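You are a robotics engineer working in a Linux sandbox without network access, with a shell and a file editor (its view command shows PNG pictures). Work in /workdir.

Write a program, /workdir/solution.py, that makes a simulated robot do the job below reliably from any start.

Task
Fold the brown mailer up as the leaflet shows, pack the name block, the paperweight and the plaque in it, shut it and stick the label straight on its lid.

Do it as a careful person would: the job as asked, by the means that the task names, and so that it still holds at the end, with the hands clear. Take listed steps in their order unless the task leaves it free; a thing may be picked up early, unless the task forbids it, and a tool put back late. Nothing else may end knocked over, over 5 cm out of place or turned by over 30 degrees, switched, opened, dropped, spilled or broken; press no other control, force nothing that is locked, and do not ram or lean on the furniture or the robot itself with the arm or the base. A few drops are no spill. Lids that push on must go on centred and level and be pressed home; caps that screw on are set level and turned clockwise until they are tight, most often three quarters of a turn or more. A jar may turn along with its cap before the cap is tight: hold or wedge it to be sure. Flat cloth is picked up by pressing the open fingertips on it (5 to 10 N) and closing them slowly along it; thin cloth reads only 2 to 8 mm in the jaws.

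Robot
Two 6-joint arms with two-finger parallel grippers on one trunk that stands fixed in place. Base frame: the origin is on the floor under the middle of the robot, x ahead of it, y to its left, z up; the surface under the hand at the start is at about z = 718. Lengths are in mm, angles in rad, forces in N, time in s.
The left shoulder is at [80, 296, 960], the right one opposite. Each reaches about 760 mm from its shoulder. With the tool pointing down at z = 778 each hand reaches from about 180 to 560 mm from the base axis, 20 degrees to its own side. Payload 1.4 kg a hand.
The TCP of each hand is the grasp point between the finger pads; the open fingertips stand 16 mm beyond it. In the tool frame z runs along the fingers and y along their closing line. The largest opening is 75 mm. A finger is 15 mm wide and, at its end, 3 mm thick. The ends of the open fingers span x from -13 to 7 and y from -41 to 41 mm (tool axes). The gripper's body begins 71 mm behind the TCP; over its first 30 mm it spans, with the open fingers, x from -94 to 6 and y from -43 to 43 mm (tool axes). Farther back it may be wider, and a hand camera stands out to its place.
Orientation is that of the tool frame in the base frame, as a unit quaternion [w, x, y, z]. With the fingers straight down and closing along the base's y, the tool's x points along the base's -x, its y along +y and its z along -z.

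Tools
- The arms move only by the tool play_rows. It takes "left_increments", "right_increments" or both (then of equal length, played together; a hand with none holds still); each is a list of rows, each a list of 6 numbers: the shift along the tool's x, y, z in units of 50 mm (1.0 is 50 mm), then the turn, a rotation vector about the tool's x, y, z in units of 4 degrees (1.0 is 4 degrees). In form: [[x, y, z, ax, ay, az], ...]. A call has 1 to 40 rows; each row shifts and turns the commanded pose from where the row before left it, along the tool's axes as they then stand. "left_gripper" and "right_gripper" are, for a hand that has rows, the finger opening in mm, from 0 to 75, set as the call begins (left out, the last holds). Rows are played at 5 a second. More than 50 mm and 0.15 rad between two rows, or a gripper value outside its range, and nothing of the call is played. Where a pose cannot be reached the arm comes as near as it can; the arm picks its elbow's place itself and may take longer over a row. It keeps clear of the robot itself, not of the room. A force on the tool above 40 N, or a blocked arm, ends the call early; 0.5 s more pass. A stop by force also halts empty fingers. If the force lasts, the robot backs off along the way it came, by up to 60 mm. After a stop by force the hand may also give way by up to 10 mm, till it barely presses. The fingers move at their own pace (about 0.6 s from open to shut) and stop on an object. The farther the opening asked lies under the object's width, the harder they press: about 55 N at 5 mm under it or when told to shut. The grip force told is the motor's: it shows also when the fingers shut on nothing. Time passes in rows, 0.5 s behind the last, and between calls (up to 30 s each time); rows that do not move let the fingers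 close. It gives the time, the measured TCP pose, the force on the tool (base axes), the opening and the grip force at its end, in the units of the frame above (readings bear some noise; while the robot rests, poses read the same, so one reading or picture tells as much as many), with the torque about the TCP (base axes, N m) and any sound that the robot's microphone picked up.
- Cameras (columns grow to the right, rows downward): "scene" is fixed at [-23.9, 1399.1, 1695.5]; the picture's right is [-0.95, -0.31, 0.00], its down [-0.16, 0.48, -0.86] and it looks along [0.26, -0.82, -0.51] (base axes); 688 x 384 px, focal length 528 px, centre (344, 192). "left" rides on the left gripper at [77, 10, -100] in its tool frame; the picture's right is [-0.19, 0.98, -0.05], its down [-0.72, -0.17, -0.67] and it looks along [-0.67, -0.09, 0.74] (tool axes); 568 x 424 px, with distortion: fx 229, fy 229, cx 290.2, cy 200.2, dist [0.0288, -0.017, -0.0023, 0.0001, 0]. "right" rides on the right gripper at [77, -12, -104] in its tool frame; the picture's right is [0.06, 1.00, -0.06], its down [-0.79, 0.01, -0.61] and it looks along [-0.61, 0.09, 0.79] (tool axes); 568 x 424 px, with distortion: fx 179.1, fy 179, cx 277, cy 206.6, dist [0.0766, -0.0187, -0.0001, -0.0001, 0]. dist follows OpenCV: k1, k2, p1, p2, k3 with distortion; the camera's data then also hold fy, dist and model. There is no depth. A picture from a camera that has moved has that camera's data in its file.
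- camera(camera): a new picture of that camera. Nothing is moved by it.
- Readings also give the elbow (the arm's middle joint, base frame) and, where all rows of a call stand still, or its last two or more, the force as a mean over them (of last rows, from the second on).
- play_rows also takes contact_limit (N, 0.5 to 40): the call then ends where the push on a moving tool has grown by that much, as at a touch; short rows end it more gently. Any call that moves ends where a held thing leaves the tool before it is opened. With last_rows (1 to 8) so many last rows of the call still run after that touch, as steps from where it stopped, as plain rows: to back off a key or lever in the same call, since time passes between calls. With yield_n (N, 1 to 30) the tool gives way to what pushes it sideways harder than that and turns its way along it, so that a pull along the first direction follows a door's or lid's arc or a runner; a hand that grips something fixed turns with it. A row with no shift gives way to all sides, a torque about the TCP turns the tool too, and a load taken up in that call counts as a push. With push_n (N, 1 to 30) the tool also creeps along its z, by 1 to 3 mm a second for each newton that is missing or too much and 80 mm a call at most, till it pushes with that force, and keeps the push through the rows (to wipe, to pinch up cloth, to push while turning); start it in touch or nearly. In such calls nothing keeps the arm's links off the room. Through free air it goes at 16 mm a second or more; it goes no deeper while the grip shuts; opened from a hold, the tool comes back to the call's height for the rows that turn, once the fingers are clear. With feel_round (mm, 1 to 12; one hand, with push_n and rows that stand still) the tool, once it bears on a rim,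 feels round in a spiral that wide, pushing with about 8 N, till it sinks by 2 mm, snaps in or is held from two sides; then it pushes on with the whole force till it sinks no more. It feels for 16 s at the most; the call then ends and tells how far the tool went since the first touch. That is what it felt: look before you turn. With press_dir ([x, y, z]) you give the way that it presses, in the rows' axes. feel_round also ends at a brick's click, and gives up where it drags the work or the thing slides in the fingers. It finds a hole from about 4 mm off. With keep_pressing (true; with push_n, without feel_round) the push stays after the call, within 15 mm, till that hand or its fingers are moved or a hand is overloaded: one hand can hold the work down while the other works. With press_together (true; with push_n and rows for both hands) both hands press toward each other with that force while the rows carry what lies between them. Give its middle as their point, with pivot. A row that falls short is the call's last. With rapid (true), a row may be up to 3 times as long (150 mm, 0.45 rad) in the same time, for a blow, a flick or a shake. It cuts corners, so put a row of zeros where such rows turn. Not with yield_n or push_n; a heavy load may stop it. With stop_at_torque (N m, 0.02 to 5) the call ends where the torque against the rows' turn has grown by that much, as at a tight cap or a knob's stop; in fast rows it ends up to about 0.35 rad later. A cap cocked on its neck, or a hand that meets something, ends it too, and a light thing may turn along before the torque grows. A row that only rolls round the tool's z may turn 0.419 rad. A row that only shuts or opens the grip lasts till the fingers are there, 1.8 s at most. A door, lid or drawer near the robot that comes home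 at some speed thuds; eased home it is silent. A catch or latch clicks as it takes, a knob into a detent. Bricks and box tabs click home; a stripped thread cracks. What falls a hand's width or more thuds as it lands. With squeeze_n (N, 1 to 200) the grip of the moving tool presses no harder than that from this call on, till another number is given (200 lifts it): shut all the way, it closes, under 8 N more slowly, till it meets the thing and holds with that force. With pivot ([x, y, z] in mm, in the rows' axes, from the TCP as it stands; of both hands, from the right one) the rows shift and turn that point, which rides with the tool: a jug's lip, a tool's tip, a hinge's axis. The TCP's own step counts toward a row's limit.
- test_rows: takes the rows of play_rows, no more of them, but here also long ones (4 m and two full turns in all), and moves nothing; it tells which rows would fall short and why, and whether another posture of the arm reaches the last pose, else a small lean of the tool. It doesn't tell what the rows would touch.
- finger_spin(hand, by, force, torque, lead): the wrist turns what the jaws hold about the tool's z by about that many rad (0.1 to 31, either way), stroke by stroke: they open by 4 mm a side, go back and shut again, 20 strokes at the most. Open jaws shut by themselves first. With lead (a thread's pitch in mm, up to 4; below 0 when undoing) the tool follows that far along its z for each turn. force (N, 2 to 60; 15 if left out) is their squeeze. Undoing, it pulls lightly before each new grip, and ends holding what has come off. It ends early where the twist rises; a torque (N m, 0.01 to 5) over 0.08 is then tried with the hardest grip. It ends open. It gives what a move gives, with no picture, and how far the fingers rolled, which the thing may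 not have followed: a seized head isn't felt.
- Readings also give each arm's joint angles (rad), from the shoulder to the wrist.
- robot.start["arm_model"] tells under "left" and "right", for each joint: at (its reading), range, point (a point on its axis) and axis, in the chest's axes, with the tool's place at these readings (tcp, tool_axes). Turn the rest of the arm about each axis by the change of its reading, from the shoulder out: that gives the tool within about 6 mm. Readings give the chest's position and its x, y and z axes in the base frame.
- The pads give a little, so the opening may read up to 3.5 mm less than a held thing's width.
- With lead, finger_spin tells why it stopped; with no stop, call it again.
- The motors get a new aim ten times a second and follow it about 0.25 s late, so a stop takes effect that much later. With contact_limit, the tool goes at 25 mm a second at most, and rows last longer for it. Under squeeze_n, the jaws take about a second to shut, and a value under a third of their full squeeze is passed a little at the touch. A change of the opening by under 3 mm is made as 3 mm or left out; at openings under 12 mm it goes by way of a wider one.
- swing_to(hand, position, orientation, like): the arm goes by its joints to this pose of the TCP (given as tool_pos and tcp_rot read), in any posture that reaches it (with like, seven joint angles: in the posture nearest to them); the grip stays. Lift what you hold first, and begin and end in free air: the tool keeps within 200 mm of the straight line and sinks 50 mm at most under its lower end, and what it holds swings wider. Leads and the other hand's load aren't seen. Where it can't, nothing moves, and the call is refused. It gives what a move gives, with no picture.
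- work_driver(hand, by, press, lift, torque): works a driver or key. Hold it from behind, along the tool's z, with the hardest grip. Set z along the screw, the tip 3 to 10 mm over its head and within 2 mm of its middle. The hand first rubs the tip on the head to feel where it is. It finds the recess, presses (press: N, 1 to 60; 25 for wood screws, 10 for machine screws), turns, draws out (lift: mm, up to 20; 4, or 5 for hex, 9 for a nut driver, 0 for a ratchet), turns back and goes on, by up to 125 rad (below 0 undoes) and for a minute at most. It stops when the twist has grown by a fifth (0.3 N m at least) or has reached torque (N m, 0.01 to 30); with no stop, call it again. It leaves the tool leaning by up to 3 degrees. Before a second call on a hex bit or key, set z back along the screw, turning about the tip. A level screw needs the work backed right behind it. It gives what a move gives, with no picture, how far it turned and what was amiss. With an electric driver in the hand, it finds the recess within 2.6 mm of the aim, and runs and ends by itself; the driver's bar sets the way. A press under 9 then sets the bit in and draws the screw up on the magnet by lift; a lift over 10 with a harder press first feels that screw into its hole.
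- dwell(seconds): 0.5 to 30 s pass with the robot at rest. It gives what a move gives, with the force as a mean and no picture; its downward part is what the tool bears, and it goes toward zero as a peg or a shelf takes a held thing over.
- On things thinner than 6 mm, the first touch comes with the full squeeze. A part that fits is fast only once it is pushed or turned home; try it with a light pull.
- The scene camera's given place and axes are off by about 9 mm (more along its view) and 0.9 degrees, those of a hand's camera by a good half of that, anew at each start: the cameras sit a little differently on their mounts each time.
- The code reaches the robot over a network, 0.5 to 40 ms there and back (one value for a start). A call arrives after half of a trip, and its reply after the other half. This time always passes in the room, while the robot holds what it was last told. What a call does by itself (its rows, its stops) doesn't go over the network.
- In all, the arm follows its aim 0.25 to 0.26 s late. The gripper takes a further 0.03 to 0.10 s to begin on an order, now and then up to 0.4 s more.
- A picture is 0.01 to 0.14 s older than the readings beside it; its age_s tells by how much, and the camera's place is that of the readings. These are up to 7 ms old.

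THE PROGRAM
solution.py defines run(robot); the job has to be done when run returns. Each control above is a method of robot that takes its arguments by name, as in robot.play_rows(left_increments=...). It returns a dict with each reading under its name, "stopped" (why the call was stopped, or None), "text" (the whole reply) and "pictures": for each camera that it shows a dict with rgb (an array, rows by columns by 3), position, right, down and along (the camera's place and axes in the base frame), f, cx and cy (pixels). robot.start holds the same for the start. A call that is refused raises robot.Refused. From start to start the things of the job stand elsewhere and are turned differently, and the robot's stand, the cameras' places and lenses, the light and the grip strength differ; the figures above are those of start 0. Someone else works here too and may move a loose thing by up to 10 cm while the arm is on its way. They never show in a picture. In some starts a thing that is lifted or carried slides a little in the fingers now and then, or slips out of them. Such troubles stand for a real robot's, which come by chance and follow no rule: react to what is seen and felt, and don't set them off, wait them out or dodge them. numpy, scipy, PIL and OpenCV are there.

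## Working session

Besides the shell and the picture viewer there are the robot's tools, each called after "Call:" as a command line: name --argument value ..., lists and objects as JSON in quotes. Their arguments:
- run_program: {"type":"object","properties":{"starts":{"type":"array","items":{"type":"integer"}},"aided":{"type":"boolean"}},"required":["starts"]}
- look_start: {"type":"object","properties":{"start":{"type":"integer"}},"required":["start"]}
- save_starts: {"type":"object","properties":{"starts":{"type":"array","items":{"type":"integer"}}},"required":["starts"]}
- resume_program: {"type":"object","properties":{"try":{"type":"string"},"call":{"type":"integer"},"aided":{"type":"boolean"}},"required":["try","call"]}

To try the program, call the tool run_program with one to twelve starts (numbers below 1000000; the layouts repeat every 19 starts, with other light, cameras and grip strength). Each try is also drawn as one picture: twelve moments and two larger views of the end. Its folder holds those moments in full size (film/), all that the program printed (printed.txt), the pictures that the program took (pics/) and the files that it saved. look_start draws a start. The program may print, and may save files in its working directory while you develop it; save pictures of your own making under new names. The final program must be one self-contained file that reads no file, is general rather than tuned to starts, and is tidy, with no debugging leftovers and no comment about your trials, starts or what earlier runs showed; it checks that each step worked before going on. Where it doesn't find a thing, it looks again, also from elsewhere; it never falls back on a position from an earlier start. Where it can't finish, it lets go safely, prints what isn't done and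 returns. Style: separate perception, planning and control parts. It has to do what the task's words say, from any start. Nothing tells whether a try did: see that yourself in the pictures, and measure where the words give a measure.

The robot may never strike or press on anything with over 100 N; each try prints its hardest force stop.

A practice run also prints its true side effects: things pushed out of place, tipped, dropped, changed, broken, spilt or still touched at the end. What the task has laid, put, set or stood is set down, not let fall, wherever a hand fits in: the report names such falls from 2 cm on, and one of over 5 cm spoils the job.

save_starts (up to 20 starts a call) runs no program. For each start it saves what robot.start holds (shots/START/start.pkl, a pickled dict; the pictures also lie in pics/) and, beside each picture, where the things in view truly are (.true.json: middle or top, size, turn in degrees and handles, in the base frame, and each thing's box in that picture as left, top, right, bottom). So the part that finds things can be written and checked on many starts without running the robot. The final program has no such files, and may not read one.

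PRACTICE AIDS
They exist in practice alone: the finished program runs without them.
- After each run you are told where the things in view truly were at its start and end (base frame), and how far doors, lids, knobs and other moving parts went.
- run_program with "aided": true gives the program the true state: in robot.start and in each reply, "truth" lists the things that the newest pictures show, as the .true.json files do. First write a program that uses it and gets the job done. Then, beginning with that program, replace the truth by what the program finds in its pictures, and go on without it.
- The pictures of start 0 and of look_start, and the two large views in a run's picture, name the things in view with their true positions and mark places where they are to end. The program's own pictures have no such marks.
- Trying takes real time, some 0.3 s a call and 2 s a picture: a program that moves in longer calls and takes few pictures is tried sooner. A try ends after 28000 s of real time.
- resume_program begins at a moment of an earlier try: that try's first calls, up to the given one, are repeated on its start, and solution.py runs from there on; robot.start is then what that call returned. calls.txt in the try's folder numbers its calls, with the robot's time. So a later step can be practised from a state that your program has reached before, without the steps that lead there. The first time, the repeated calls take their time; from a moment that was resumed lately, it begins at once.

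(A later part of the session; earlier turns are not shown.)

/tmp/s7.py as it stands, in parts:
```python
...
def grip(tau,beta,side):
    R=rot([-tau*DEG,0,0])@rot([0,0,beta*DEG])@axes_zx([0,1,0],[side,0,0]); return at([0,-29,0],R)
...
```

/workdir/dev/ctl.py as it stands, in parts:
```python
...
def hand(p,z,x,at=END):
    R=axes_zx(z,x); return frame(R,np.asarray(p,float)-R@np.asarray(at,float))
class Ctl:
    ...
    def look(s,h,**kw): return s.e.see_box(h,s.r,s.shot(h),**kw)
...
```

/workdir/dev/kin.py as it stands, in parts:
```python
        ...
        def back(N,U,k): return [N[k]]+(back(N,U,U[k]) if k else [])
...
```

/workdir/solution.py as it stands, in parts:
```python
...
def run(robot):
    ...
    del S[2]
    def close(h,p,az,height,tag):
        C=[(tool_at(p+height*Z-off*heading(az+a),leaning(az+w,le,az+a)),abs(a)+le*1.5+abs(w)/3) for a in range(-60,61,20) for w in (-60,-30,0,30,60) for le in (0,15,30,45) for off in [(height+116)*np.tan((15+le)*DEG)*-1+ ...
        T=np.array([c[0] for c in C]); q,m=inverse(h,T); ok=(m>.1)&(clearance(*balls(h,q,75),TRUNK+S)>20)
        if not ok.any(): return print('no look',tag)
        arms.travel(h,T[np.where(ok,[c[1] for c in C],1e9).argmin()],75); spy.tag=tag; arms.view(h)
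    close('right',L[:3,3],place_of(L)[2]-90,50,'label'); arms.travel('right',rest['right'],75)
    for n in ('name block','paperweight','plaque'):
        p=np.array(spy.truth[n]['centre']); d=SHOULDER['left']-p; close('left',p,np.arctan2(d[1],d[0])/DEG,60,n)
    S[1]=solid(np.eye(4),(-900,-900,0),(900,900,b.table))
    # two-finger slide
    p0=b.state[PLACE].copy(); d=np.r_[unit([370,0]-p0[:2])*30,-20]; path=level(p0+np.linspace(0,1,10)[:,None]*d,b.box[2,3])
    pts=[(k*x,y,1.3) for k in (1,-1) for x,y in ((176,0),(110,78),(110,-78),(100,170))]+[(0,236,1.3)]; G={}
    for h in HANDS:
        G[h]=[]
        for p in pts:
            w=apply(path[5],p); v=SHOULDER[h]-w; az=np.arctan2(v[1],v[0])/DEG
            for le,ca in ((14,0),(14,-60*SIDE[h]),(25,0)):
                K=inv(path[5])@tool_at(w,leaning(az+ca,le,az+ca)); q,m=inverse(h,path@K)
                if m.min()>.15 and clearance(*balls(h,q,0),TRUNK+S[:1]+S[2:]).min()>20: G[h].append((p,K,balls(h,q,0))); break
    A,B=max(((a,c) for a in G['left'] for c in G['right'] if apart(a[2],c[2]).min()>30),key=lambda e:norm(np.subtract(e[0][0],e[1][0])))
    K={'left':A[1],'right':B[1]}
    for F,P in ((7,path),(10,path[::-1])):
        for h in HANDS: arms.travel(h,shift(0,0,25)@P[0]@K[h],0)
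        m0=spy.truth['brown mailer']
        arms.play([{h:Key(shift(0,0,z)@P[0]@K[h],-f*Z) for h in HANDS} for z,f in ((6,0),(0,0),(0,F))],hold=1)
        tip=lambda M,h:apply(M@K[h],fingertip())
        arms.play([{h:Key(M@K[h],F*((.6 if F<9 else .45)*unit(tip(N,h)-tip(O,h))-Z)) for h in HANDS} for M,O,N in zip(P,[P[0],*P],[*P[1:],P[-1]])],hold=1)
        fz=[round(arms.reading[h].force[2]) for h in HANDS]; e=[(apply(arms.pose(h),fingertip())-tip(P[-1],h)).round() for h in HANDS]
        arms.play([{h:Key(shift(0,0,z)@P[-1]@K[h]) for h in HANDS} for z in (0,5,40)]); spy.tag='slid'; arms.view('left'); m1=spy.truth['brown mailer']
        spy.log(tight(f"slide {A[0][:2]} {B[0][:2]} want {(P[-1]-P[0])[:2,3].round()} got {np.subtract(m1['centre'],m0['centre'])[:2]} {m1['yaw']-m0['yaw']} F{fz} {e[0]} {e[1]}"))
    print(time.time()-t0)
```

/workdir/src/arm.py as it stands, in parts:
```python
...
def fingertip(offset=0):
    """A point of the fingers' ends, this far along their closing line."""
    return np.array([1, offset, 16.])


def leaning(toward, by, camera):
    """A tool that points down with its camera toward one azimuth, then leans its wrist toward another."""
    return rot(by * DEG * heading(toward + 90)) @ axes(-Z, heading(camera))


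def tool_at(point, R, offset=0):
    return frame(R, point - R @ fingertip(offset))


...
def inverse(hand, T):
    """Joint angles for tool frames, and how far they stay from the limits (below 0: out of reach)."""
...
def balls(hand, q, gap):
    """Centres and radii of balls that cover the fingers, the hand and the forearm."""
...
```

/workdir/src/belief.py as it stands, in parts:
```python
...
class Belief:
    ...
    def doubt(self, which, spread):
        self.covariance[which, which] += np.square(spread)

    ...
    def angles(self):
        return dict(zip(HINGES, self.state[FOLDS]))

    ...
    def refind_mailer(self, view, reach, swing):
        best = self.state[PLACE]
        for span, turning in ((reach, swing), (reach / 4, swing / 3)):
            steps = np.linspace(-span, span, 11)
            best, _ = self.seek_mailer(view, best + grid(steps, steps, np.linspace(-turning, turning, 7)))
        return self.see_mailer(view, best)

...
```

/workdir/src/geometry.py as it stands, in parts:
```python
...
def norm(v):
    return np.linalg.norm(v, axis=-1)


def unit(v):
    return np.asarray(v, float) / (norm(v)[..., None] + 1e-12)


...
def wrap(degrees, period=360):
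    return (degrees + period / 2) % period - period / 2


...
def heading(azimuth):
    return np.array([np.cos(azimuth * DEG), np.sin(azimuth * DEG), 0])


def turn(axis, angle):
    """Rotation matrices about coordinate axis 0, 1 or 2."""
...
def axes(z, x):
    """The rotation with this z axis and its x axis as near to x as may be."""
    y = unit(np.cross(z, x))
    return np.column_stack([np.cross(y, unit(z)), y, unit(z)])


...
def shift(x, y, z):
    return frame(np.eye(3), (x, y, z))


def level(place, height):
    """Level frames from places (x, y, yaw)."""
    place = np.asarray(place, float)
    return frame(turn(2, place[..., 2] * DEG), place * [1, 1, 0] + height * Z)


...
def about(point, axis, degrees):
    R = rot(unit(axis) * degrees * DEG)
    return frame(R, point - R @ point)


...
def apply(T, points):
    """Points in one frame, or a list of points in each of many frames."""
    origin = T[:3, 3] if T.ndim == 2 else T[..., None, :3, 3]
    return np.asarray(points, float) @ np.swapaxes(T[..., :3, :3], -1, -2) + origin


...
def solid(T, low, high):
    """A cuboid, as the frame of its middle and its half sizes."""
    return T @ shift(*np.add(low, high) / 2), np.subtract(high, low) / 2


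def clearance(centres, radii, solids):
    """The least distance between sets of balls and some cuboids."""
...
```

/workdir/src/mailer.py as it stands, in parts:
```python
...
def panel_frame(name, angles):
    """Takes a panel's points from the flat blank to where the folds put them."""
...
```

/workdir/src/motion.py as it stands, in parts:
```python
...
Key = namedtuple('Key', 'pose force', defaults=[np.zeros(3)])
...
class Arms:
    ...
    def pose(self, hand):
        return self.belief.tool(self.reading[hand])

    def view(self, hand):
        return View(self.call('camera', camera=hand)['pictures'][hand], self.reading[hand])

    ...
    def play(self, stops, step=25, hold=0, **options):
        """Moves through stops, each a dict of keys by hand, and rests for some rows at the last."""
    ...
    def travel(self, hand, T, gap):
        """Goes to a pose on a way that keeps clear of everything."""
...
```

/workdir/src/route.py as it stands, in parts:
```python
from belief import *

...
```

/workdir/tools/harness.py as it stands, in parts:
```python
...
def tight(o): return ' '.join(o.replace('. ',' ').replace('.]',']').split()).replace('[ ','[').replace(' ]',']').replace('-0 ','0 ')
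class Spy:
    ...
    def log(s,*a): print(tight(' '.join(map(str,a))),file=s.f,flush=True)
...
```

```bash
cd /workdir && for r in 072 074 075; do tail -n +4 runs/${r}_start8/solution.py; done; cat runs/042_start8/printed.txt | cut -c 1-170; cat runs/060_start8/printed.txt | cut -c 1-150 | head -20; cat runs/075_start8/printed.txt | cut -c 1-130
```

```text
    c=Ctl.load(robot,'071_start8/T1')
    pinch(c,'left'); park(c,'left'); let_go(c,'right'); park(c,'right'); c.mark('T2')
    shut(c,'right'); c.shot('scene')
    c=Ctl.load(robot,'073_start8/down'); h='right'
    c.go(right=up(c.goal[h][0],120)); sync(c); c.mark('shut')
    print(c.truth['label'],c.truth['label feeder'])
    for p,R in (([560,-255,840],ori(190,10,190)),([500,-262,815],ori(190,70,270)),([535,-215,815],ori(110,55,190))):
        c.go(right=at(p,R),hold=1); c.shot(h)
    c=Ctl.load(robot,'073_start8/down'); h='right'
    c.go(right=up(c.goal[h][0],120)); sync(c); c.mark('shut')
    print(c.truth['label'])
    for p,R in (([560,-255,840],ori(190,10,190)),([500,-262,815],ori(190,70,270)),([535,-215,815],ori(110,55,190))):
        c.go(right=at(p,R),hold=1); c.shot(h)
front f-0 r48.7 z-1.5 [12. -4. 14.] | f31 r49.5 z24.4 [12. -1. -2.] lift 25.5 rest 6.4
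22 f60: l[40 -66.6 52.8] d[0 1.6 4.1] F[0 -4 -3] g40 box[-0 -0 0] 168 t0 front=52
23 off: l[39.5 -102.7 35.8] d[0.5 0.6 -2.7] F[2 1 1] g40 box[-0 -0 0] 168 t0 front=17
MARK edge 26
27 lift: r[8.4 225.1 77.2] d[1.6 3.1 -1.6] F[-2 5 -0] g40 box[-0 -0 0] 168 t0 front=17 tuck=4 lid=12 back=10
28 lift: r[8.3 220.4 88.2] d[1.7 1.9 0.5] F[0 6 -1] g40 box[-0 -0 0] 168 t0 front=17 tuck=5 lid=14 back=12
29 lift: r[8.1 213.1 101.6] d[1.9 2.3 -0.4] F[2 5 -0] g40 box[-0 -0 0] 168 t0 front=17 tuck=5 lid=17 back=14
30 lift: r[8 205.4 112.5] d[2 2.1 0.5] F[-0 4 1] g40 box[-0 -0 0] 168 t0 front=17 tuck=5 lid=22 back=14
31 lift: r[7.7 196.2 123.4] d[2.3 2.5 0.8] F[-0 5 -0] g40 box[-0 -0 0] 168 t0 front=17 tuck=5 lid=28 back=14
32 rest: r[14.7 250.1 49.7] d[-4.7 -0.8 1.2] F[-3 -2 -2] g40 box[-0 -0 0] 168 t0 front=17 tuck=1 lid=9
33 under: r[8.2 234.2 20.6] d[1.8 -0.8 0.9] F[-3 2 -2] g0 box[-0 -0 0] 168 t0 tuck=1 front=17 lid=13 back=2
34 f30: r[10.6 211.3 85.6] d[-0.6 0.3 1] F[-3 1 -3] g0 box[-0 -0 0] 168 t1 tuck=3 front=17 lid=23 back=13
35 f70: r[9.7 109.6 148.2] d[0.3 1.5 -0.4] F[5 3 1] g0 box[1 0 0] 168 t0 tuck=2 front=17 lid=28 back=51
36 f110: r[8 23.8 60.1] d[2 14.5 -9.1] F[3 4 4] g0 box[1 0 0] 168 t0 front=17 lid=24 back=112 tuck=1
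37 f143: r[7.7 3.5 40.3] d[2.3 11.9 -8.3] F[2 5 11] g0 box[1 0 0] 168 t0 front=17 lid=12 back=138 bearR=-7 bearL=-7
39 off: r[10.7 166.8 60.9] d[-0.7 1.5 0.8] F[-4 -1 -4] g0 box[1 0 0] 168 t0 front=17 back=83 lid=15
MARK back 40
43 pin: l[41.8 -114.6 3.4] d[-1.8 -2 2.8] F[-1 -1 -2] g0 r[42.9 13.9 -1.6] d[-2.9 -1.9 2.9] F[-0 0 25] g0 box[-0 -0 0] 168 t0 front=17 back=79 lid=15
   HANDS near 9 13 14
44 f140: l[40 -23.4 25.3] d[-0 3.5 0.7] F[-4 -8 8] g0 r[42.9 14.1 -1.7] d[-2.9 -2.1 3] F[1 -0 25] g0 box[-0 -0 0] 168 t0 front=139 back=79 fearR=-8 lid=15 fearL=-8
47 off: l[39.6 -117.4 48.9] d[0.4 0.1 -0.5] F[5 2 1] g0 r[40.5 11 38.3] d[-0.5 1 1.7] F[0 1 -3] g0 box[-0 -0 0] 168 t0 back=79 lid=15 front=83
MARK front 47
101 held: l[-87.4 1.4 6] d[2.4 3.6 2] F[-1 -4 19] g3 box[-0 0 0] -90 t0 front=87 back=87
outerR f-0 r119.3 z-1.5 [ 6. -1. 10.] | f46 r112.9 z80.3 [ 2.  1. -2.] lift 33.5 rest 9.4
108 under: r[187 -25.4 14.1] d[1.4 -1.6 -0.1] F[2 2 -2] g0 box[-0 1 0] -90 t0 outerR=16
109 up: r[134.2 -26.7 89.3] d[-0.6 -0.3 -0.8] F[1 0 -3] g0 box[-0 1 0] -90 t0 outerR=58 topR=7 innerR=6
111 c: r[77.6 -3.6 40.2] d[-1.1 0.6 1.8] F[2 -2 4] g50 box[-0 0 0] -90 t0 fearR=89 outerR=88 topR=99 innerR=22
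112 r55: r[74 -2.9 31.3] d[2 -0.1 1.7] F[1 -1 3] g38 box[1 0 0] -90 t0 innerR=36
113 r64: r[78.7 -2.6 20.9] d[0.3 -0.4 1.1] F[-0 -2 3] g27 box[-0 0 0] -90 t0 innerR=57
114 r74: r[82.9 -2.9 19] d[0.6 -0.1 -4] F[3 -7 23] g17 box[-0 0 0] -90 t0 outerR=90 topR=78 innerR=90
   > 115 heard: click, click
115 r80: r[86.5 -2.5 16.7] d[-2 -0.5 -3.7] F[-0 -5 22] g9 box[-0 0 0] -90 t0 topR=80 innerR=100
116 open: r[88 -3.4 15.2] d[-2.5 0.4 -0.2] F[0 -1 -1] g30 box[-0 0 0] -90 t0
119 home: r[81.7 -5.4 55.3] d[-1.2 2.4 1.7] F[1 -1 23] g0 box[-0 0 0] -90 t0 topR=94 innerR=86
120 off: r[83.2 -4.8 74.9] d[-2.7 1.8 0.1] F[1 0 -2] g0 box[-0 0 0] -90 t0
127 one: l[-84.7 4.7 71.9] d[-0.3 -0.7 1.1] F[2 -0 -2] g30 r[85.8 0.5 24] d[-1.3 -0.5 1] F[-1 0 8] g9 box[-0 1 0] -90 t0 bearL=89
MARK one 127
outerL f1 r116.9 z1.1 [ 6. -0. 14.] | f50 r107.7 z81.8 [ 0. -1. -2.] lift 0.3 rest 0.3
132 under: l[-187.4 -26.5 14] d[-1 -0.5 -0] F[-1 2 -2] g0 box[5 -1 0] -90 t0
133 up: l[-129.6 -28.5 90.3] d[-4 1.5 -1.8] F[1 3 -2] g0 box[5 -1 0] -90 t0
135 c: l[-82.7 -6.9 37.7] d[6.2 3.9 4.3] F[-0 -1 2] g50 box[-0 0 0] -90 t0
136 r55: l[-82.7 -7.2 29.4] d[6.7 4.2 3.6] F[-0 0 2] g38 box[-0 0 0] -90 t0
MARK shut 235
{'name': 'label', 'centre': [549.0, -261.0, 800.0], 'size': [60.0, 80.0, 0.0], 'yaw': -78.0, 'tilt': 0, 'foot_top_z': [799.0, 800.
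   UNREACHABLE right 8.4 [0.46, 1.49, 0.25, 1.54, 2.51, 0.35]
```

```bash
cd /workdir && sed -i 's/^from belief import \*/from things import */' src/route.py && cat > src/folds.py <<'E'
from motion import *

# ======================================================================================================
# Control: what a hand does to the mailer, in the mailer's frame and for its right side
# ======================================================================================================

PRY_GAP, CREASE_TIME = 40, 8


def at(point, R, force=(0, 0, 0), offset=0):
    return Key(tool_at(np.asarray(point, float), R, offset), np.asarray(force, float))


def raised(key, height):
    return Key(shift(0, 0, height) @ key.pose)


def backed(key, distance):
    return Key(key.pose @ shift(0, 0, -distance))


def bearing(key, newtons):
    return Key(key.pose, -newtons * Z)


def across(toward, lean, camera, tilt):
    """A tool that closes along an azimuth and leans that way, then tilts toward its camera (1: at the left)."""
    return leaning(toward, lean, toward + 90 * camera) @ turn(1, -tilt * DEG)


class Crease:
    """Puts a fingertip on the outer face of a panel that hinges on the floor."""

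    def __init__(self, name, along, camera, tilt):
        self.outward, self.camera, self.tilt = PANELS[name].outward, camera, tilt
        self.origin = PANELS[name].hinge + along * abs(np.cross(Z, self.outward))

    def key(self, fold, radius, lean, gap=0, push=0, lift=0, down=0, above=0):
        out, normal = (np.cos(a * DEG) * self.outward + np.sin(a * DEG) * Z for a in (fold, fold + 90))
        R = across(np.arctan2(self.outward[1], self.outward[0]) / DEG, lean, self.camera, self.tilt)
        return at(self.origin + radius * out - HALF_CARD * normal + above * Z, R,
                  lift * normal - push * out - down * Z, self.camera * (gap / 2 if gap else -2.5))


def pin(hand, point, R, force, gap=0):
    key = at((*point, HALF_CARD), R)
    hand.reach(raised(key, 30), gap)
    hand.look()
    hand.go(raised(key, 5), key, bearing(key, force))


def grip_wall(hand, point, R, force):
    key = at(point, R)
    hand.reach(raised(key, 45), 32)
    hand.look()
    hand.go(key)
    hand.grip(40, 1, 14)
    hand.go(bearing(key, force))


def grip_ears(hand, lean):
    """Pinches the ends of both ears and presses them down, which pulls the front and back wall upright."""
    if hand.angles['back'] < 77:
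        def on_ear(fold, force=0):
            T = about(PANELS['back'].hinge, X, fold - 90) @ at((85, 17, 12), leaning(-90, 40, -90)).pose
            return Key(T, -force * Z)

        hand.reach(backed(on_ear(hand.angles['back']), 60), 24)
        hand.look()
        hand.go(on_ear(hand.angles['back']))
        hand.grip(20, 1, 9)
        hand.go(on_ear(84, 4), on_ear(93, 4), on_ear(95, 8), hold=10)
        hand.go(on_ear(93))
        hand.go(gap=24, hold=2)
    else:
        hand.reach(at((85, 0, 68), leaning(-90, lean, -90)), 30)
        hand.look()
    key = at((85, 5, 8), leaning(-90, lean, -90))
    hand.go(raised(key, 9))
    hand.grip(22, 1, 9)
    hand.go(*(bearing(raised(key, height), force)
              for height, force in ((8, 5), (6, 9), (4, 13), (2, 13), (0, 13), (0, 13), (0, 7))), hold=1)
    hand.go(gap=0, hold=1, squeeze_n=200)


def pry(hand, crease, radius, angle, leans, pushes, lift, bow=0):
    """Lifts a flat panel by the friction of one finger pad on its cut edge."""
    def key(fold=0, out=0, **load):
        share = fold / angle
        return crease.key(fold, radius + out - bow * share ** 2, np.interp(share, (0, 1), leans), PRY_GAP, **load)

    hand.reach(key(out=9, above=30), PRY_GAP)
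    hand.look()
    hand.go(key(out=8, above=7), key(out=7, above=1.5), key(out=7, down=7), hold=1)
    hand.feel_height()
    hand.go(key(out=7, down=2), *(key(push=push, down=2 + .3 * push) for push in np.linspace(0, pushes[0], 3)),
            hold=1, braced=True)
    folds = np.r_[np.arange(3) / radius / DEG, np.linspace(4 / radius / DEG, angle, 10)]
    hand.go(*(key(fold, push=np.interp(fold, (0, angle), pushes), lift=lift * min(1, fold / 15)) for fold in folds),
            braced=True)
    miss = norm(hand.miss())
    hand.go(key(angle), key(angle * .7), key(angle * .4), key(angle * .4, 14), braced=True)
    hand.expect(miss < 14, 'the finger slipped off the edge')


def pry_front(hand, tilt):
    crease = Crease('front', 40, 1, tilt)
    if hand.angles['front'] < 5:
        pry(hand, crease, 54, 30, (7, 7), (14, 14), 4)
    pry(hand, crease, 54, 64, (18, 33), (9, 3), 3.5)


def fold_front(hand, tilt):
    def key(fold, lift=0):
        return crease.key(fold, 45, np.interp(fold, (70, 140), (50, 40)), lift=lift)

    crease, rest = Crease('front', 40, 1, tilt), hand.angles['front']
    hand.reach(crease.key(max(rest - 25, 0), 85, 50, above=25), 0)
    hand.look()
    hand.go(crease.key(max(rest - 12, 8), 62, 50), *(key(fold, 5) for fold in np.linspace(rest, 144, 14)))
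    hand.wait(CREASE_TIME + 2)
    hand.go(*map(key, range(140, 59, -20)), crease.key(40, 80, 50))


def fold_back(hand, tilt):
    """Lifts the lid's far edge, slips in under it, and pushes the back wall over."""
    def key(fold, radius, torque=0):
        return crease.key(fold, radius, np.interp(fold, (70, 140), (55, 10)), lift=torque / radius)

    crease, rest = Crease('back', 10, -1, tilt), hand.angles['back']
    if rest + hand.angles['lid'] < 6:
        pry(hand, crease, 207, 36, (20, 20), (7, 6), 1.2, bow=5)
        hand.go(crease.key(0, 224, 50, above=30), gap=0)
    else:
        hand.reach(crease.key(0, 224, 50, above=30), 0)
        hand.look()
    if rest < 15:
        hand.go(crease.key(0, 218, 50, above=12), crease.key(0, 213, 50, above=4),
                crease.key(0, 203, 50, push=1, above=4), crease.key(2, 195, 50, push=3, above=4),
                crease.key(8, 180, 55, push=2))
    hand.go(*(key(fold, np.interp(fold, (55, 70, 90, 105, 120), (180, 160, 80, 57, 52)), 240)
              for fold in (*range(20, 140, 10), 143)), step=20)
    hand.wait(CREASE_TIME + 2)
    hand.go(*(key(fold, 55) for fold in range(140, 59, -20)), crease.key(30, 130, 52))


def fold_ear(hand, end, R):
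    name = f'right {end} ear'

    def key(fold, radius=36, off=5, load=0):
        T = panel_frame(name, {**hand.angles, name: fold})
        y = PANELS[end].outward[1] * np.interp(fold, (45, 90, 140), (80, 69, 62))
        return at(apply(T, (85 + radius, y, -off)), R, load * T[:3, 2])

    hand.reach(key(0, 40, 18), 0)
    hand.look()
    hand.go(*(key(fold, load=min(2.5, fold / 15)) for fold in (*range(0, 136, 15), 143)))
    hand.wait(CREASE_TIME)
    hand.go(*map(key, range(130, 39, -15)))


def raise_side(hand, tilt):
    crease = Crease('right outer', -27, -1, tilt)
    if hand.angles['right outer'] < 5:
        pry(hand, crease, 116.5, 45, (12, 12), (7, 4.5), 1.5)
        hand.go(crease.key(0, 134, 40, above=40), gap=0)
    else:
        hand.reach(crease.key(0, 134, 40, above=40), 0)
        hand.look()
    hand.go(crease.key(0, 132, 50, above=15), crease.key(0, 127, 50, above=6),
            crease.key(0, 110, 50, push=1, above=6), crease.key(10, 100, 50, push=1),
            *(crease.key(fold, 100, np.interp(fold, (40, 80), (50, 30)), lift=1.5) for fold in (20, 35, 50, 65)))


def fold_side(hand, tilt, lean):
    """Raises the side, rolls it over the ears with one finger, and pinches it till its tabs click."""
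    def key(x, z, gap, inward=0, down=0, toward=-90):
        return at((x, -3, z), leaning(toward, lean, -90), (-inward, 0, -down), gap / 2 + 1.5)

    raise_side(hand, tilt)
    hand.go(key(100, 98, 0, 1.5, toward=-55), squeeze_n=200)
    hand.go(key(76, 98, 50, 2, toward=-70), key(58, 88, 50, 2, 2), key(50, 72, 50, 2, 3), key(48, 59, 50, 0, 4),
            key(50, 42, 50, 0, 4), gap=50)
    for x, z, gap, down in ((55.5, 33, 38, 4), (64, 22, 27, 4), (74, 15, 16, 3), (80, 13, 6, 3)):
        hand.go(key(x, z, gap, 0, down), gap=gap, hold=1)
    hand.go(key(69, 15, 30), gap=30, hold=3)
    hand.go(key(69, 70, 30))
    hand.go(key(79, 66, 0), gap=0, hold=2)
    hand.go(key(79, 57, 0), key(79, 57, 0, 0, 16), hold=2)


def bend_by_grip(hand, keys, back, time):
    """Takes a flap by its faces at the first key, bends it through the others, and eases it back."""
    hand.reach(backed(keys[0], 50), 30)
    hand.look()
    hand.go(keys[0])
    hand.grip(35, 1, 9)
    hand.go(*keys, hold=1)
    hand.wait(time)
    hand.go(*back)
    hand.go(gap=30, hold=2)
    hand.go(backed(back[-1], 50))


def bend_wing(hand, slant):
    def key(fold):
        T = panel_frame('right wing', {**hand.angles, 'right wing': fold})
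        return Key(T @ tool_at(np.array([101, 160.5, 0]), axes(-heading(90 - slant), X)))

    bend_by_grip(hand, [key(fold) for fold in np.linspace(hand.angles['right wing'], 100, 11)],
                 [key(fold) for fold in range(90, 54, -7)], 5)


def crimp_wing(hand, lean):
    """Straddles the lid from the side, which sweeps the wing in, and squeezes the two together."""
    def key(gap, inward=34, off=2, push=0):
        point = apply(panel_frame('lid', hand.angles), (77 - inward, 153.5, -off))
        return at(point, leaning(0, lean, 0), -push * X, -gap / 2)

    hand.reach(key(38, -48, 8), 38)
    hand.look()
    hand.go(*(key(38, inward, 7, 4) for inward in (-10, 10, 34)), step=12, hold=1)
    for gap in (24, 14):
        hand.go(key(gap), gap=gap, hold=3, squeeze_n=20)
    hand.wait(CREASE_TIME)
    hand.go(key(66, 34, 7), gap=66, hold=2)
    hand.go(key(66, -25, 7), step=15)


def bend_tuck(hand, slant):
    def key(lid, tuck, down=0):
        T = panel_frame('tuck', {**hand.angles, 'lid': lid, 'tuck': tuck})
        return Key(T @ tool_at(np.array([45, 242, 0]), axes(-heading(90 - slant), X)), -down * Z)

    bend_by_grip(hand, [key(hand.angles['lid'], hand.angles['tuck']), key(-8, 45), key(-15, 85, 2), key(-28, 104, 3)],
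                 [key(-22, 80), key(-16, 62)], CREASE_TIME)


def shut_lid(hand, tilt):
    """Cradles the corner of lid and tuck flap between the fingers, and leads the flap in behind the front."""
    def key(fold, load, gap=33):
        pitch = max(0, fold - 33) if gap == 33 else 0
        behind = gap * np.sin((23 + fold - pitch) * DEG) / np.sin(113 * DEG) - 2.3 if gap == 33 else 26
        point = apply(panel_frame('lid', {'back': 90, 'lid': fold}), (5, 212 - behind, -HALF_CARD))
        return at(point, across(-90, pitch, 1, tilt), (0, -.2 * load * (fold < 80), -load), -gap / 2)

    rest = min(hand.angles['lid'], 60)
    hand.reach(raised(key(rest - 3, 0), 45), 33)
    hand.look()
    hand.go(*(key(fold, 4) for fold in np.linspace(rest, 72, 12)), step=8)
    hand.go(key(74, 3, 42), gap=42, hold=1)
    hand.go(key(82, 3, 42), key(90, 3, 42), key(90, 8, 42), step=6, hold=1)
    hand.expect(hand.miss()[2] < 8, 'the lid does not go down')
    hand.wait(CREASE_TIME)
E
cat runs/073_start8/printed.txt | cut -c 1-150; cat runs/071_start8/printed.txt | cut -c 1-130 | tail -14
```

```text
223 l10: r[6.5 16.4 136.2] d[-1.5 7.1 4.1] F[-4 4 3] g33 box[-0 -1 0] -90 t0 back=90 lid=15 tuck=115
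224 l30: r[6.3 -3.9 121.5] d[-1.3 3.6 1.1] F[-4 3 5] g33 box[-0 -1 0] -90 t0 lid=30 tuck=113
225 l50: r[7.7 -26.4 96.7] d[-2.7 6.8 3.5] F[-4 2 3] g33 box[-0 -1 0] -90 t0 lid=54 tuck=109
226 l60: r[8.9 -33.6 81] d[-3.9 7.3 5.8] F[-3 1 1] g33 box[-0 -1 0] -90 t0 lid=66 tuck=107
227 l66: r[9 -36.9 70.9] d[-4 7.6 7.4] F[-0 -0 4] g33 box[-0 0 0] -90 t0 lid=72 tuck=105
   > 228 stopped in row 1 (right hand): the held thing left the tool; the commanded pose is now the measured one
229 l72: r[7.8 -33.2 68] d[-2.8 2 1.6] F[1 -3 9] g32 box[-1 7 0] -90 t0 lid=75 tuck=101
MARK in 229
230 open: r[7.5 -45.1 74.4] d[-2.5 3.5 3.4] F[3 -2 3] g42 box[2 -5 0] -91 t0
231 l82: r[7.1 -47.1 64.5] d[-2.1 3.1 2.7] F[0 -0 3] g42 box[2 -5 0] -91 t0 lid=84 tuck=95
232 l90: r[7.3 -47.9 54.7] d[-2.3 2.9 1.8] F[-1 1 7] g42 box[2 -4 0] -91 t0 lid=92 tuck=88
233 press: r[8 -47.9 53.6] d[-3 2.9 2.9] F[-1 1 12] g41 box[2 -4 0] -91 t0
MARK down 234
236 up3: r[5.2 -46.8 57.8] d[-0.2 1.8 1.7] F[0 -0 -1] g42 box[2 -4 0] -91 t0
237 up15: r[6.2 -48.2 69.7] d[-1.2 3.2 1.8] F[-0 1 -2] g42 box[2 -4 0] -91 t0
238 up50: r[6.1 -47.8 104] d[-1.1 2.8 2.5] F[0 -0 -2] g42 box[2 -4 0] -91 t0
206 off: l[-76.7 41.2 196.4] d[-0.1 -0.2 1.3] F[2 4 -0] g30 box[-0 1 0] -90 t0 back=89 lid=-4 tuck=54
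MARK T1 206
208 d-10: l[-29.1 42.7 167.1] d[-0.9 -0.2 0.4] F[1 -0 0] g42 box[-0 -1 0] -90 t0
209 d0: l[-28.6 44.3 157.8] d[-1.4 -2.2 -0.3] F[1 3 3] g42 box[-0 -1 0] -90 t0
210 d15: l[-27.2 61.6 149.6] d[-2.8 -20 -7.1] F[-0 3 10] g43 box[-0 -1 0] -90 t0 lid=-16
211 d34: l[-27.7 46 122.7] d[-2.3 -5.1 0.8] F[1 2 -0] g42 box[-0 -1 0] -90 t0 lid=-4
212 g28: l[-30.2 47.6 123.3] d[0.2 -1.8 0.5] F[-2 -4 -0] g28 box[-0 -1 0] -90 t0 lid=-2 tuck=40
213 g16: l[-30.6 58.6 126.1] d[0.6 -6.7 -2] F[-1 0 6] g17 box[-0 -1 0] -90 t0 lid=-5 tuck=31
   > 214 stopped in row 4 (left hand): the held thing left the tool; the commanded pose is now the measured one
   > 215 stopped in row 1 (left hand): the held thing left the tool; the commanded pose is now the measured one
216 g5: l[-30 58.6 129.1] d[-0 -1.2 -4.9] F[2 1 11] g5 box[-0 0 0] -90 t0 lid=-2 tuck=10
217 held: l[-30 58.6 129.1] d[-0 -1.2 -4.9] F[1 3 11] g5 box[-0 0 0] -90 t0
219 off: l[-31.5 41.9 187] d[1.5 0.2 0.6] F[2 2 -1] g40 box[-0 0 0] -90 t0 tuck=26
MARK T2 224
```

```bash
cd /workdir && python3 - <<'E'
s=open('solution.py').read()
a=s.index('    def close('); 
s=s[:a]+'''    S[1]=solid(np.eye(4),(-900,-900,0),(900,900,b.table))
    for d,F,mu,side in (((0,0,-25),14,.45,0),((0,0,25),14,.45,1),((50,0,0),14,.45,0),((-50,0,0),14,.55,0),((0,-40,0),14,.45,0),((0,40,0),14,.55,0),((40,-20,-20),18,.5,0),((-40,20,20),18,.5,1)):
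        p0=b.state[PLACE].copy(); P=level(p0+np.linspace(0,1,10)[:,None]*d,b.box[2,3]); w=apply(P[5],[0,50,1.5]); h='left' if w[1]>0 else 'right'
        if side: w=min((apply(P[5],[k*115,0,1.5]) for k in (1,-1)),key=lambda p:abs(norm((p-SHOULDER[h])[:2])-400))
        v=SHOULDER[h]-w; az=np.arctan2(v[1],v[0])/DEG
        for le,ca in ((14,0),(14,-50*SIDE[h]),(28,0)):
            K=inv(P[5])@tool_at(w,leaning(az+ca,le,az+ca)); q,m=inverse(h,P@K)
            if m.min()>.15 and clearance(*balls(h,q,75),TRUNK+S[:1]+S[2:]).min()>20: break
        else: continue
        arms.travel(OTHER[h],rest[OTHER[h]],75); arms.travel(h,shift(0,0,25)@P[0]@K,75)
        m0=spy.truth['brown mailer']
        arms.play([{h:Key(shift(0,0,z)@P[0]@K,-f*Z)} for z,f in ((6,0),(0,0),(0,F))],hold=1)
        tip=lambda M:apply(M@K,[fingertip(-38),fingertip(38)])
        arms.play([{h:Key(M@K,F*(mu*unit(tip(N)-tip(O)).mean(0)-Z))} for M,O,N in zip(P,[P[0],*P],[*P[1:],P[-1]])],hold=1)
        fz=arms.reading[h].force.round(); e=(apply(arms.pose(h),fingertip())-tip(P[-1]).mean(0)).round()
        arms.play([{h:Key(shift(0,0,z)@P[-1]@K)} for z in (0,5,70)]); spy.tag='slid'; v=arms.view(h); m1=spy.truth['brown mailer']
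        b.doubt(PLACE,(30,30,15)); n=b.refind_mailer(v,50,25)
        spy.log(tight(f"slide {d} {F} {mu} {side} ca{ca} got {np.subtract(m1['centre'],m0['centre'])[:2]} {wrap(m1['yaw']-m0['yaw'])} F{fz} {e} {n}"))
    print(time.time()-t0)
'''
open('solution.py','w').write(s)
E
```

```text
(no output)
```

Call:
run_program --starts '[38,43,46,48]' --aided true

```text
start 38: the program ran to its end; ended at 172 s after 89 calls; force stops 0; side effects: none; picture: runs/082_start38/film.png
truly, at the start (base frame, mm): brown mailer middle [348.0, 55.0, 719.0], turned -104.0 degrees; name block middle [279.0, 279.0, 727.0], turned -32.0 degrees; brown mailer inside top [352.0, 54.0, 721.0], turned -104.0 degrees; paperweight middle [506.0, 215.0, 726.0], turned 172.0 degrees; plaque middle [595.0, 267.0, 726.0], turned -151.0 degrees; label middle [557.0, -175.0, 793.0], turned -118.0 degrees; brown mailer right outer wall middle [319.0, -58.0, 719.0], turned to -0.0 degrees (shut 90.0, open 0.0); brown mailer right wall top middle [312.0, -88.0, 719.0], turned to 0.0 degrees (shut 90.0, open 0.0); brown mailer right inner wall middle [304.0, -117.0, 719.0], turned to 0.0 degrees (shut 90.0, open 0.0); brown mailer right back ear middle [398.0, -70.0, 719.0], turned to 0.0 degrees (shut 90.0, open 0.0); brown mailer right front ear middle [244.0, -30.0, 719.0], turned to -0.0 degrees (shut 90.0, open 0.0); brown mailer back wall middle [427.0, 35.0, 719.0], turned to -0.0 degrees (shut 90.0, open 0.0); brown mailer front wall middle [270.0, 75.0, 719.0], turned to 0.0 degrees (shut 90.0, open 0.0); brown mailer right lid wing middle [480.0, -79.0, 719.0], turned to 0.0 degrees (shut 90.0, open 0.0); brown mailer left front ear middle [298.0, 179.0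, 719.0], turned to -0.0 degrees (shut 90.0, open 0.0); brown mailer left wall top middle [384.0, 197.0, 719.0], turned to 0.0 degrees (shut 90.0, open 0.0)
truly, at the end (base frame, mm): brown mailer middle [343.0, 55.0, 719.0], turned -85.0 degrees; name block middle [256.0, 292.0, 727.0], turned -39.0 degrees; brown mailer inside top [347.0, 55.0, 721.0], turned -85.0 degrees; paperweight middle [506.0, 215.0, 726.0], turned 172.0 degrees; plaque middle [595.0, 267.0, 726.0], turned -151.0 degrees; label middle [557.0, -175.0, 793.0], turned -118.0 degrees; brown mailer left outer wall middle [334.0, 171.0, 719.0], turned to 0.0 degrees (shut 90.0, open 0.0); brown mailer left wall top middle [332.0, 201.0, 719.0], turned to -0.2 degrees (shut 90.0, open 0.0); brown mailer left inner wall middle [329.0, 231.0, 719.0], turned to 0.2 degrees (shut 90.0, open 0.0); brown mailer left front ear middle [255.0, 157.0, 719.0], turned to 0.0 degrees (shut 90.0, open 0.0); brown mailer left back ear middle [414.0, 169.0, 719.0], turned to 0.1 degrees (shut 90.0, open 0.0); brown mailer front wall middle [263.0, 49.0, 719.0], turned to 0.0 degrees (shut 90.0, open 0.0); brown mailer back wall middle [424.0, 61.0, 719.0], turned to 0.0 degrees (shut 90.0, open 0.0); brown mailer left lid wing middle [496.0, 164.0, 719.0], turned to 0.1 degrees (shut 90.0, open 0.0); brown mailer lid middle [503.0, 68.0, 719.0], turned to -0.0 degrees (shut 90.0, open 0.0); brown mailer right outer wall middle [352.0, -61.0, 719.0], turned to 0.0 degrees (shut 90.0, open 0.0)
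truly, parts that move: brown mailer right outer wall turns from 90 (shut) to 0 (open) degrees: -0 at the start, -0 to 0.1 on the way, 0 at the end; brown mailer right wall top turns from 90 (shut) to 0 (open) degrees: 0 at the start, 0 to 0.1 on the way, 0.1 at the end; brown mailer right inner wall turns from 90 (shut) to 0 (open) degrees: 0 at the start, 0 to 0 on the way, -0 at the end; brown mailer right back ear turns from 90 (shut) to 0 (open) degrees: 0 at the start, 0 to 0.1 on the way, 0.1 at the end; brown mailer right front ear turns from 90 (shut) to 0 (open) degrees: -0 at the start, -0 to -0 on the way, 0 at the end; brown mailer back wall turns from 90 (shut) to 0 (open) degrees: -0 at the start, -0 to -0 on the way, 0 at the end; brown mailer front wall turns from 90 (shut) to 0 (open) degrees: 0 at the start, 0 to 0 on the way, 0 at the end; brown mailer right lid wing turns from 90 (shut) to 0 (open) degrees: 0 at the start, 0 to 0.1 on the way, 0.1 at the end
166.3323938846588

start 43: the program ran to its end; ended at 196 s after 89 calls; force stops 0; side effects: none; picture: runs/082_start43/film.png
truly, at the start (base frame, mm): brown mailer middle [424.0, 35.0, 727.0], turned -129.0 degrees; name block middle [550.0, 259.0, 735.0], turned -27.0 degrees; brown mailer inside top [427.0, 32.0, 729.0], turned -129.0 degrees; paperweight middle [452.0, 266.0, 734.0], turned 74.0 degrees; plaque middle [659.0, 201.0, 734.0], turned -131.0 degrees; label middle [504.0, -354.0, 801.0], turned -87.0 degrees; brown mailer left front ear middle [430.0, 169.0, 727.0], turned to -0.0 degrees (shut 90.0, open 0.0); brown mailer right front ear middle [294.0, 0.0, 727.0], turned to -0.0 degrees (shut 90.0, open 0.0); brown mailer right inner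 wall middle [313.0, -104.0, 727.0], turned to 0.0 degrees (shut 90.0, open 0.0); brown mailer right wall top middle [332.0, -80.0, 727.0], turned to 0.0 degrees (shut 90.0, open 0.0); brown mailer front wall middle [361.0, 85.0, 727.0], turned to 0.0 degrees (shut 90.0, open 0.0); brown mailer right outer wall middle [352.0, -56.0, 727.0], turned to -0.0 degrees (shut 90.0, open 0.0); brown mailer left outer wall middle [497.0, 125.0, 727.0], turned to -0.0 degrees (shut 90.0, open 0.0); brown mailer left wall top middle [516.0, 149.0, 727.0], turned to 0.0 degrees (shut 90.0, open 0.0); brown mailer left inner wall middle [535.0, 173.0, 727.0], turned to 0.0 degrees (shut 90.0, open 0.0); brown mailer right back ear middle [419.0, -100.0, 727.0], turned to 0.0 degrees (shut 90.0, open 0.0)
truly, at the end (base frame, mm): brown mailer middle [429.0, 18.0, 727.0], turned -129.0 degrees; name block middle [550.0, 259.0, 735.0], turned -27.0 degrees; brown mailer inside top [432.0, 16.0, 729.0], turned -129.0 degrees; paperweight middle [452.0, 266.0, 734.0], turned 74.0 degrees; plaque middle [659.0, 201.0, 734.0], turned -131.0 degrees; label middle [504.0, -354.0, 801.0], turned -87.0 degrees; brown mailer right outer wall middle [357.0, -72.0, 727.0], turned to -0.0 degrees (shut 90.0, open 0.0); brown mailer right wall top middle [338.0, -96.0, 727.0], turned to 0.3 degrees (shut 90.0, open 0.0); brown mailer right inner wall middle [319.0, -120.0, 727.0], turned to -0.0 degrees (shut 90.0, open 0.0); brown mailer right front ear middle [299.0, -17.0, 727.0], turned to 0.0 degrees (shut 90.0, open 0.0); brown mailer right back ear middle [424.0, -116.0, 727.0], turned to 0.1 degrees (shut 90.0, open 0.0); brown mailer front wall middle [366.0, 69.0, 727.0], turned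 to 0.0 degrees (shut 90.0, open 0.0); brown mailer back wall middle [493.0, -32.0, 727.0], turned to -0.0 degrees (shut 90.0, open 0.0); brown mailer right lid wing middle [495.0, -158.0, 727.0], turned to 0.1 degrees (shut 90.0, open 0.0); brown mailer lid middle [555.0, -82.0, 727.0], turned to 0.0 degrees (shut 90.0, open 0.0); brown mailer left outer wall middle [502.0, 109.0, 727.0], turned to 0.2 degrees (shut 90.0, open 0.0)
truly, parts that move: brown mailer left front ear turns from 90 (shut) to 0 (open) degrees: -0 at the start, -0 to -0 on the way, 0 at the end; brown mailer right front ear turns from 90 (shut) to 0 (open) degrees: -0 at the start, -0 to -0 on the way, 0 at the end; brown mailer right inner wall turns from 90 (shut) to 0 (open) degrees: 0 at the start, 0 to 0 on the way, -0 at the end; brown mailer right wall top turns from 90 (shut) to 0 (open) degrees: 0 at the start, 0 to 0.3 on the way, 0.3 at the end; brown mailer front wall turns from 90 (shut) to 0 (open) degrees: 0 at the start, 0 to 0 on the way, 0 at the end; brown mailer right outer wall turns from 90 (shut) to 0 (open) degrees: -0 at the start, -0 to 0.1 on the way, -0 at the end; brown mailer left outer wall turns from 90 (shut) to 0 (open) degrees: -0 at the start, -0 to 0.2 on the way, 0.2 at the end; brown mailer left wall top turns from 90 (shut) to 0 (open) degrees: 0 at the start, -0.1 to 0 on the way, -0.1 at the end
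173.76549291610718

start 46: the program ran to its end; ended at 193 s after 89 calls; force stops 0; side effects: none; picture: runs/082_start46/film.png
truly, at the start (base frame, mm): brown mailer middle [458.0, 58.0, 726.0], turned 168.0 degrees; name block middle [267.0, 302.0, 733.0], turned 65.0 degrees; brown mailer inside top [457.0, 54.0, 727.0], turned 168.0 degrees; paperweight middle [361.0, 422.0, 732.0], turned -68.0 degrees; plaque middle [478.0, 274.0, 732.0], turned -171.0 degrees; label middle [549.0, -261.0, 800.0], turned -78.0 degrees; brown mailer right back ear middle [335.0, 2.0, 726.0], turned to 0.0 degrees (shut 90.0, open 0.0); brown mailer right lid wing middle [330.0, -80.0, 726.0], turned to 0.0 degrees (shut 90.0, open 0.0); brown mailer right front ear middle [368.0, 158.0, 726.0], turned to -0.0 degrees (shut 90.0, open 0.0); brown mailer right inner wall middle [284.0, 94.0, 726.0], turned to 0.0 degrees (shut 90.0, open 0.0); brown mailer right wall top middle [314.0, 88.0, 726.0], turned to 0.0 degrees (shut 90.0, open 0.0); brown mailer right outer wall middle [344.0, 82.0, 726.0], turned to -0.0 degrees (shut 90.0, open 0.0); brown mailer front wall middle [474.0, 137.0, 726.0], turned to 0.0 degrees (shut 90.0, open 0.0); brown mailer lid middle [425.0, -99.0, 726.0], turned to -0.0 degrees (shut 90.0, open 0.0); brown mailer back wall middle [441.0, -21.0, 726.0], turned to -0.0 degrees (shut 90.0, open 0.0); brown mailer tuck flap middle [410.0, -173.0, 726.0], turned to -0.0 degrees (shut 90.0, open 0.0)
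truly, at the end (base frame, mm): brown mailer middle [419.0, 75.0, 726.0], turned -166.0 degrees; brown mailer inside top [420.0, 71.0, 727.0], turned -166.0 degrees; paperweight middle [361.0, 422.0, 732.0], turned -68.0 degrees; plaque middle [478.0, 274.0, 732.0], turned -171.0 degrees; label middle [549.0, -261.0, 800.0], turned -78.0 degrees; brown mailer right outer wall middle [307.0, 47.0, 726.0], turned to 0.0 degrees (shut 90.0, open 0.0); brown mailer right wall top middle [277.0, 40.0, 726.0], turned to -0.1 degrees (shut 90.0, open 0.0); brown mailer right inner wall middle [247.0, 33.0, 726.0], turned to 0.1 degrees (shut 90.0, open 0.0); brown mailer right back ear middle [333.0, -28.0, 726.0], turned to 0.1 degrees (shut 90.0, open 0.0); brown mailer right front ear middle [295.0, 126.0, 726.0], turned to 0.0 degrees (shut 90.0, open 0.0); brown mailer back wall middle [439.0, -4.0, 726.0], turned to 0.0 degrees (shut 90.0, open 0.0); brown mailer front wall middle [400.0, 153.0, 726.0], turned to 0.0 degrees (shut 90.0, open 0.0); brown mailer right lid wing middle [363.0, -105.0, 726.0], turned to 0.1 degrees (shut 90.0, open 0.0); brown mailer lid middle [457.0, -81.0, 726.0], turned to -0.0 degrees (shut 90.0, open 0.0); brown mailer left outer wall middle [532.0, 102.0, 726.0], turned to 0.0 degrees (shut 90.0, open 0.0); brown mailer left back ear middle [544.0, 23.0, 726.0], turned to 0.0 degrees (shut 90.0, open 0.0)
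truly, parts that move: brown mailer right back ear turns from 90 (shut) to 0 (open) degrees: 0 at the start, 0 to 0.1 on the way, 0.1 at the end; brown mailer right lid wing turns from 90 (shut) to 0 (open) degrees: 0 at the start, 0 to 0.1 on the way, 0.1 at the end; brown mailer right front ear turns from 90 (shut) to 0 (open) degrees: -0 at the start, -0 to -0 on the way, 0 at the end; brown mailer right inner wall turns from 90 (shut) to 0 (open) degrees: 0 at the start, 0 to 0.1 on the way, 0.1 at the end; brown mailer right wall top turns from 90 (shut) to 0 (open) degrees: 0 at the start, -0.1 to 0.1 on the way, -0.1 at the end; brown mailer right outer wall turns from 90 (shut) to 0 (open) degrees: -0 at the start, -0 to 0.1 on the way, 0 at the end; brown mailer front wall turns from 90 (shut) to 0 (open) degrees: 0 at the start, 0 to 0 on the way, 0 at the end; brown mailer lid turns from 90 (shut) to 0 (open) degrees: -0 at the start, -0 to -0 on the way, -0 at the end
172.6953239440918

start 48: the program ran to its end; ended at 175 s after 89 calls; force stops 0; side effects: none; picture: runs/082_start48/film.png
truly, at the start (base frame, mm): brown mailer middle [321.0, -77.0, 727.0], turned -104.0 degrees; name block middle [330.0, 171.0, 734.0], turned -35.0 degrees; brown mailer inside top [325.0, -78.0, 728.0], turned -104.0 degrees; paperweight middle [588.0, -34.0, 733.0], turned -159.0 degrees; plaque middle [451.0, 144.0, 733.0], turned 52.0 degrees; label middle [234.0, -475.0, 801.0], turned -115.0 degrees; brown mailer left front ear middle [270.0, 47.0, 727.0], turned to -0.0 degrees (shut 90.0, open 0.0); brown mailer right outer wall middle [293.0, -189.0, 727.0], turned to -0.0 degrees (shut 90.0, open 0.0); brown mailer right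 wall top middle [286.0, -219.0, 727.0], turned to 0.0 degrees (shut 90.0, open 0.0); brown mailer right inner wall middle [278.0, -249.0, 727.0], turned to 0.0 degrees (shut 90.0, open 0.0); brown mailer right front ear middle [218.0, -163.0, 727.0], turned to -0.0 degrees (shut 90.0, open 0.0); brown mailer left outer wall middle [349.0, 36.0, 727.0], turned to -0.0 degrees (shut 90.0, open 0.0); brown mailer left wall top middle [357.0, 66.0, 727.0], turned to 0.0 degrees (shut 90.0, open 0.0); brown mailer right back ear middle [372.0, -201.0, 727.0], turned to 0.0 degrees (shut 90.0, open 0.0); brown mailer left inner wall middle [364.0, 95.0, 727.0], turned to 0.0 degrees (shut 90.0, open 0.0); brown mailer front wall middle [243.0, -57.0, 727.0], turned to 0.0 degrees (shut 90.0, open 0.0)
truly, at the end (base frame, mm): brown mailer middle [302.0, -91.0, 727.0], turned -88.0 degrees; name block middle [330.0, 171.0, 734.0], turned -35.0 degrees; brown mailer inside top [306.0, -91.0, 728.0], turned -88.0 degrees; paperweight middle [615.0, -16.0, 733.0], turned -152.0 degrees; plaque middle [451.0, 144.0, 733.0], turned 52.0 degrees; label middle [234.0, -475.0, 801.0], turned -115.0 degrees; brown mailer left outer wall middle [299.0, 25.0, 727.0], turned to 0.0 degrees (shut 90.0, open 0.0); brown mailer left wall top middle [298.0, 56.0, 727.0], turned to 0.2 degrees (shut 90.0, open 0.0); brown mailer left inner wall middle [297.0, 86.0, 727.0], turned to -0.0 degrees (shut 90.0, open 0.0); brown mailer left front ear middle [219.0, 15.0, 727.0], turned to 0.1 degrees (shut 90.0, open 0.0); brown mailer left back ear middle [378.0, 20.0, 727.0], turned to 0.1 degrees (shut 90.0, open 0.0); brown mailer front wall middle [222.0, -93.0, 727.0], turned to 0.0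 degrees (shut 90.0, open 0.0); brown mailer back wall middle [383.0, -88.0, 727.0], turned to 0.0 degrees (shut 90.0, open 0.0); brown mailer left lid wing middle [460.0, 11.0, 727.0], turned to 0.1 degrees (shut 90.0, open 0.0); brown mailer lid middle [463.0, -86.0, 727.0], turned to 0.0 degrees (shut 90.0, open 0.0); brown mailer right outer wall middle [306.0, -207.0, 727.0], turned to -0.0 degrees (shut 90.0, open 0.0)
truly, parts that move: brown mailer left front ear turns from 90 (shut) to 0 (open) degrees: -0 at the start, -0 to 0.1 on the way, 0.1 at the end; brown mailer right outer wall turns from 90 (shut) to 0 (open) degrees: -0 at the start, -0 to 0.1 on the way, -0 at the end; brown mailer right wall top turns from 90 (shut) to 0 (open) degrees: 0 at the start, 0 to 0 on the way, 0 at the end; brown mailer right inner wall turns from 90 (shut) to 0 (open) degrees: 0 at the start, 0 to 0 on the way, 0 at the end; brown mailer right front ear turns from 90 (shut) to 0 (open) degrees: -0 at the start, -0 to -0 on the way, 0 at the end; brown mailer left outer wall turns from 90 (shut) to 0 (open) degrees: -0 at the start, -0 to 0.1 on the way, 0 at the end; brown mailer left wall top turns from 90 (shut) to 0 (open) degrees: 0 at the start, 0 to 0.2 on the way, 0.2 at the end; brown mailer right back ear turns from 90 (shut) to 0 (open) degrees: 0 at the start, 0 to 0.1 on the way, 0.1 at the end
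167.30053544044495
```

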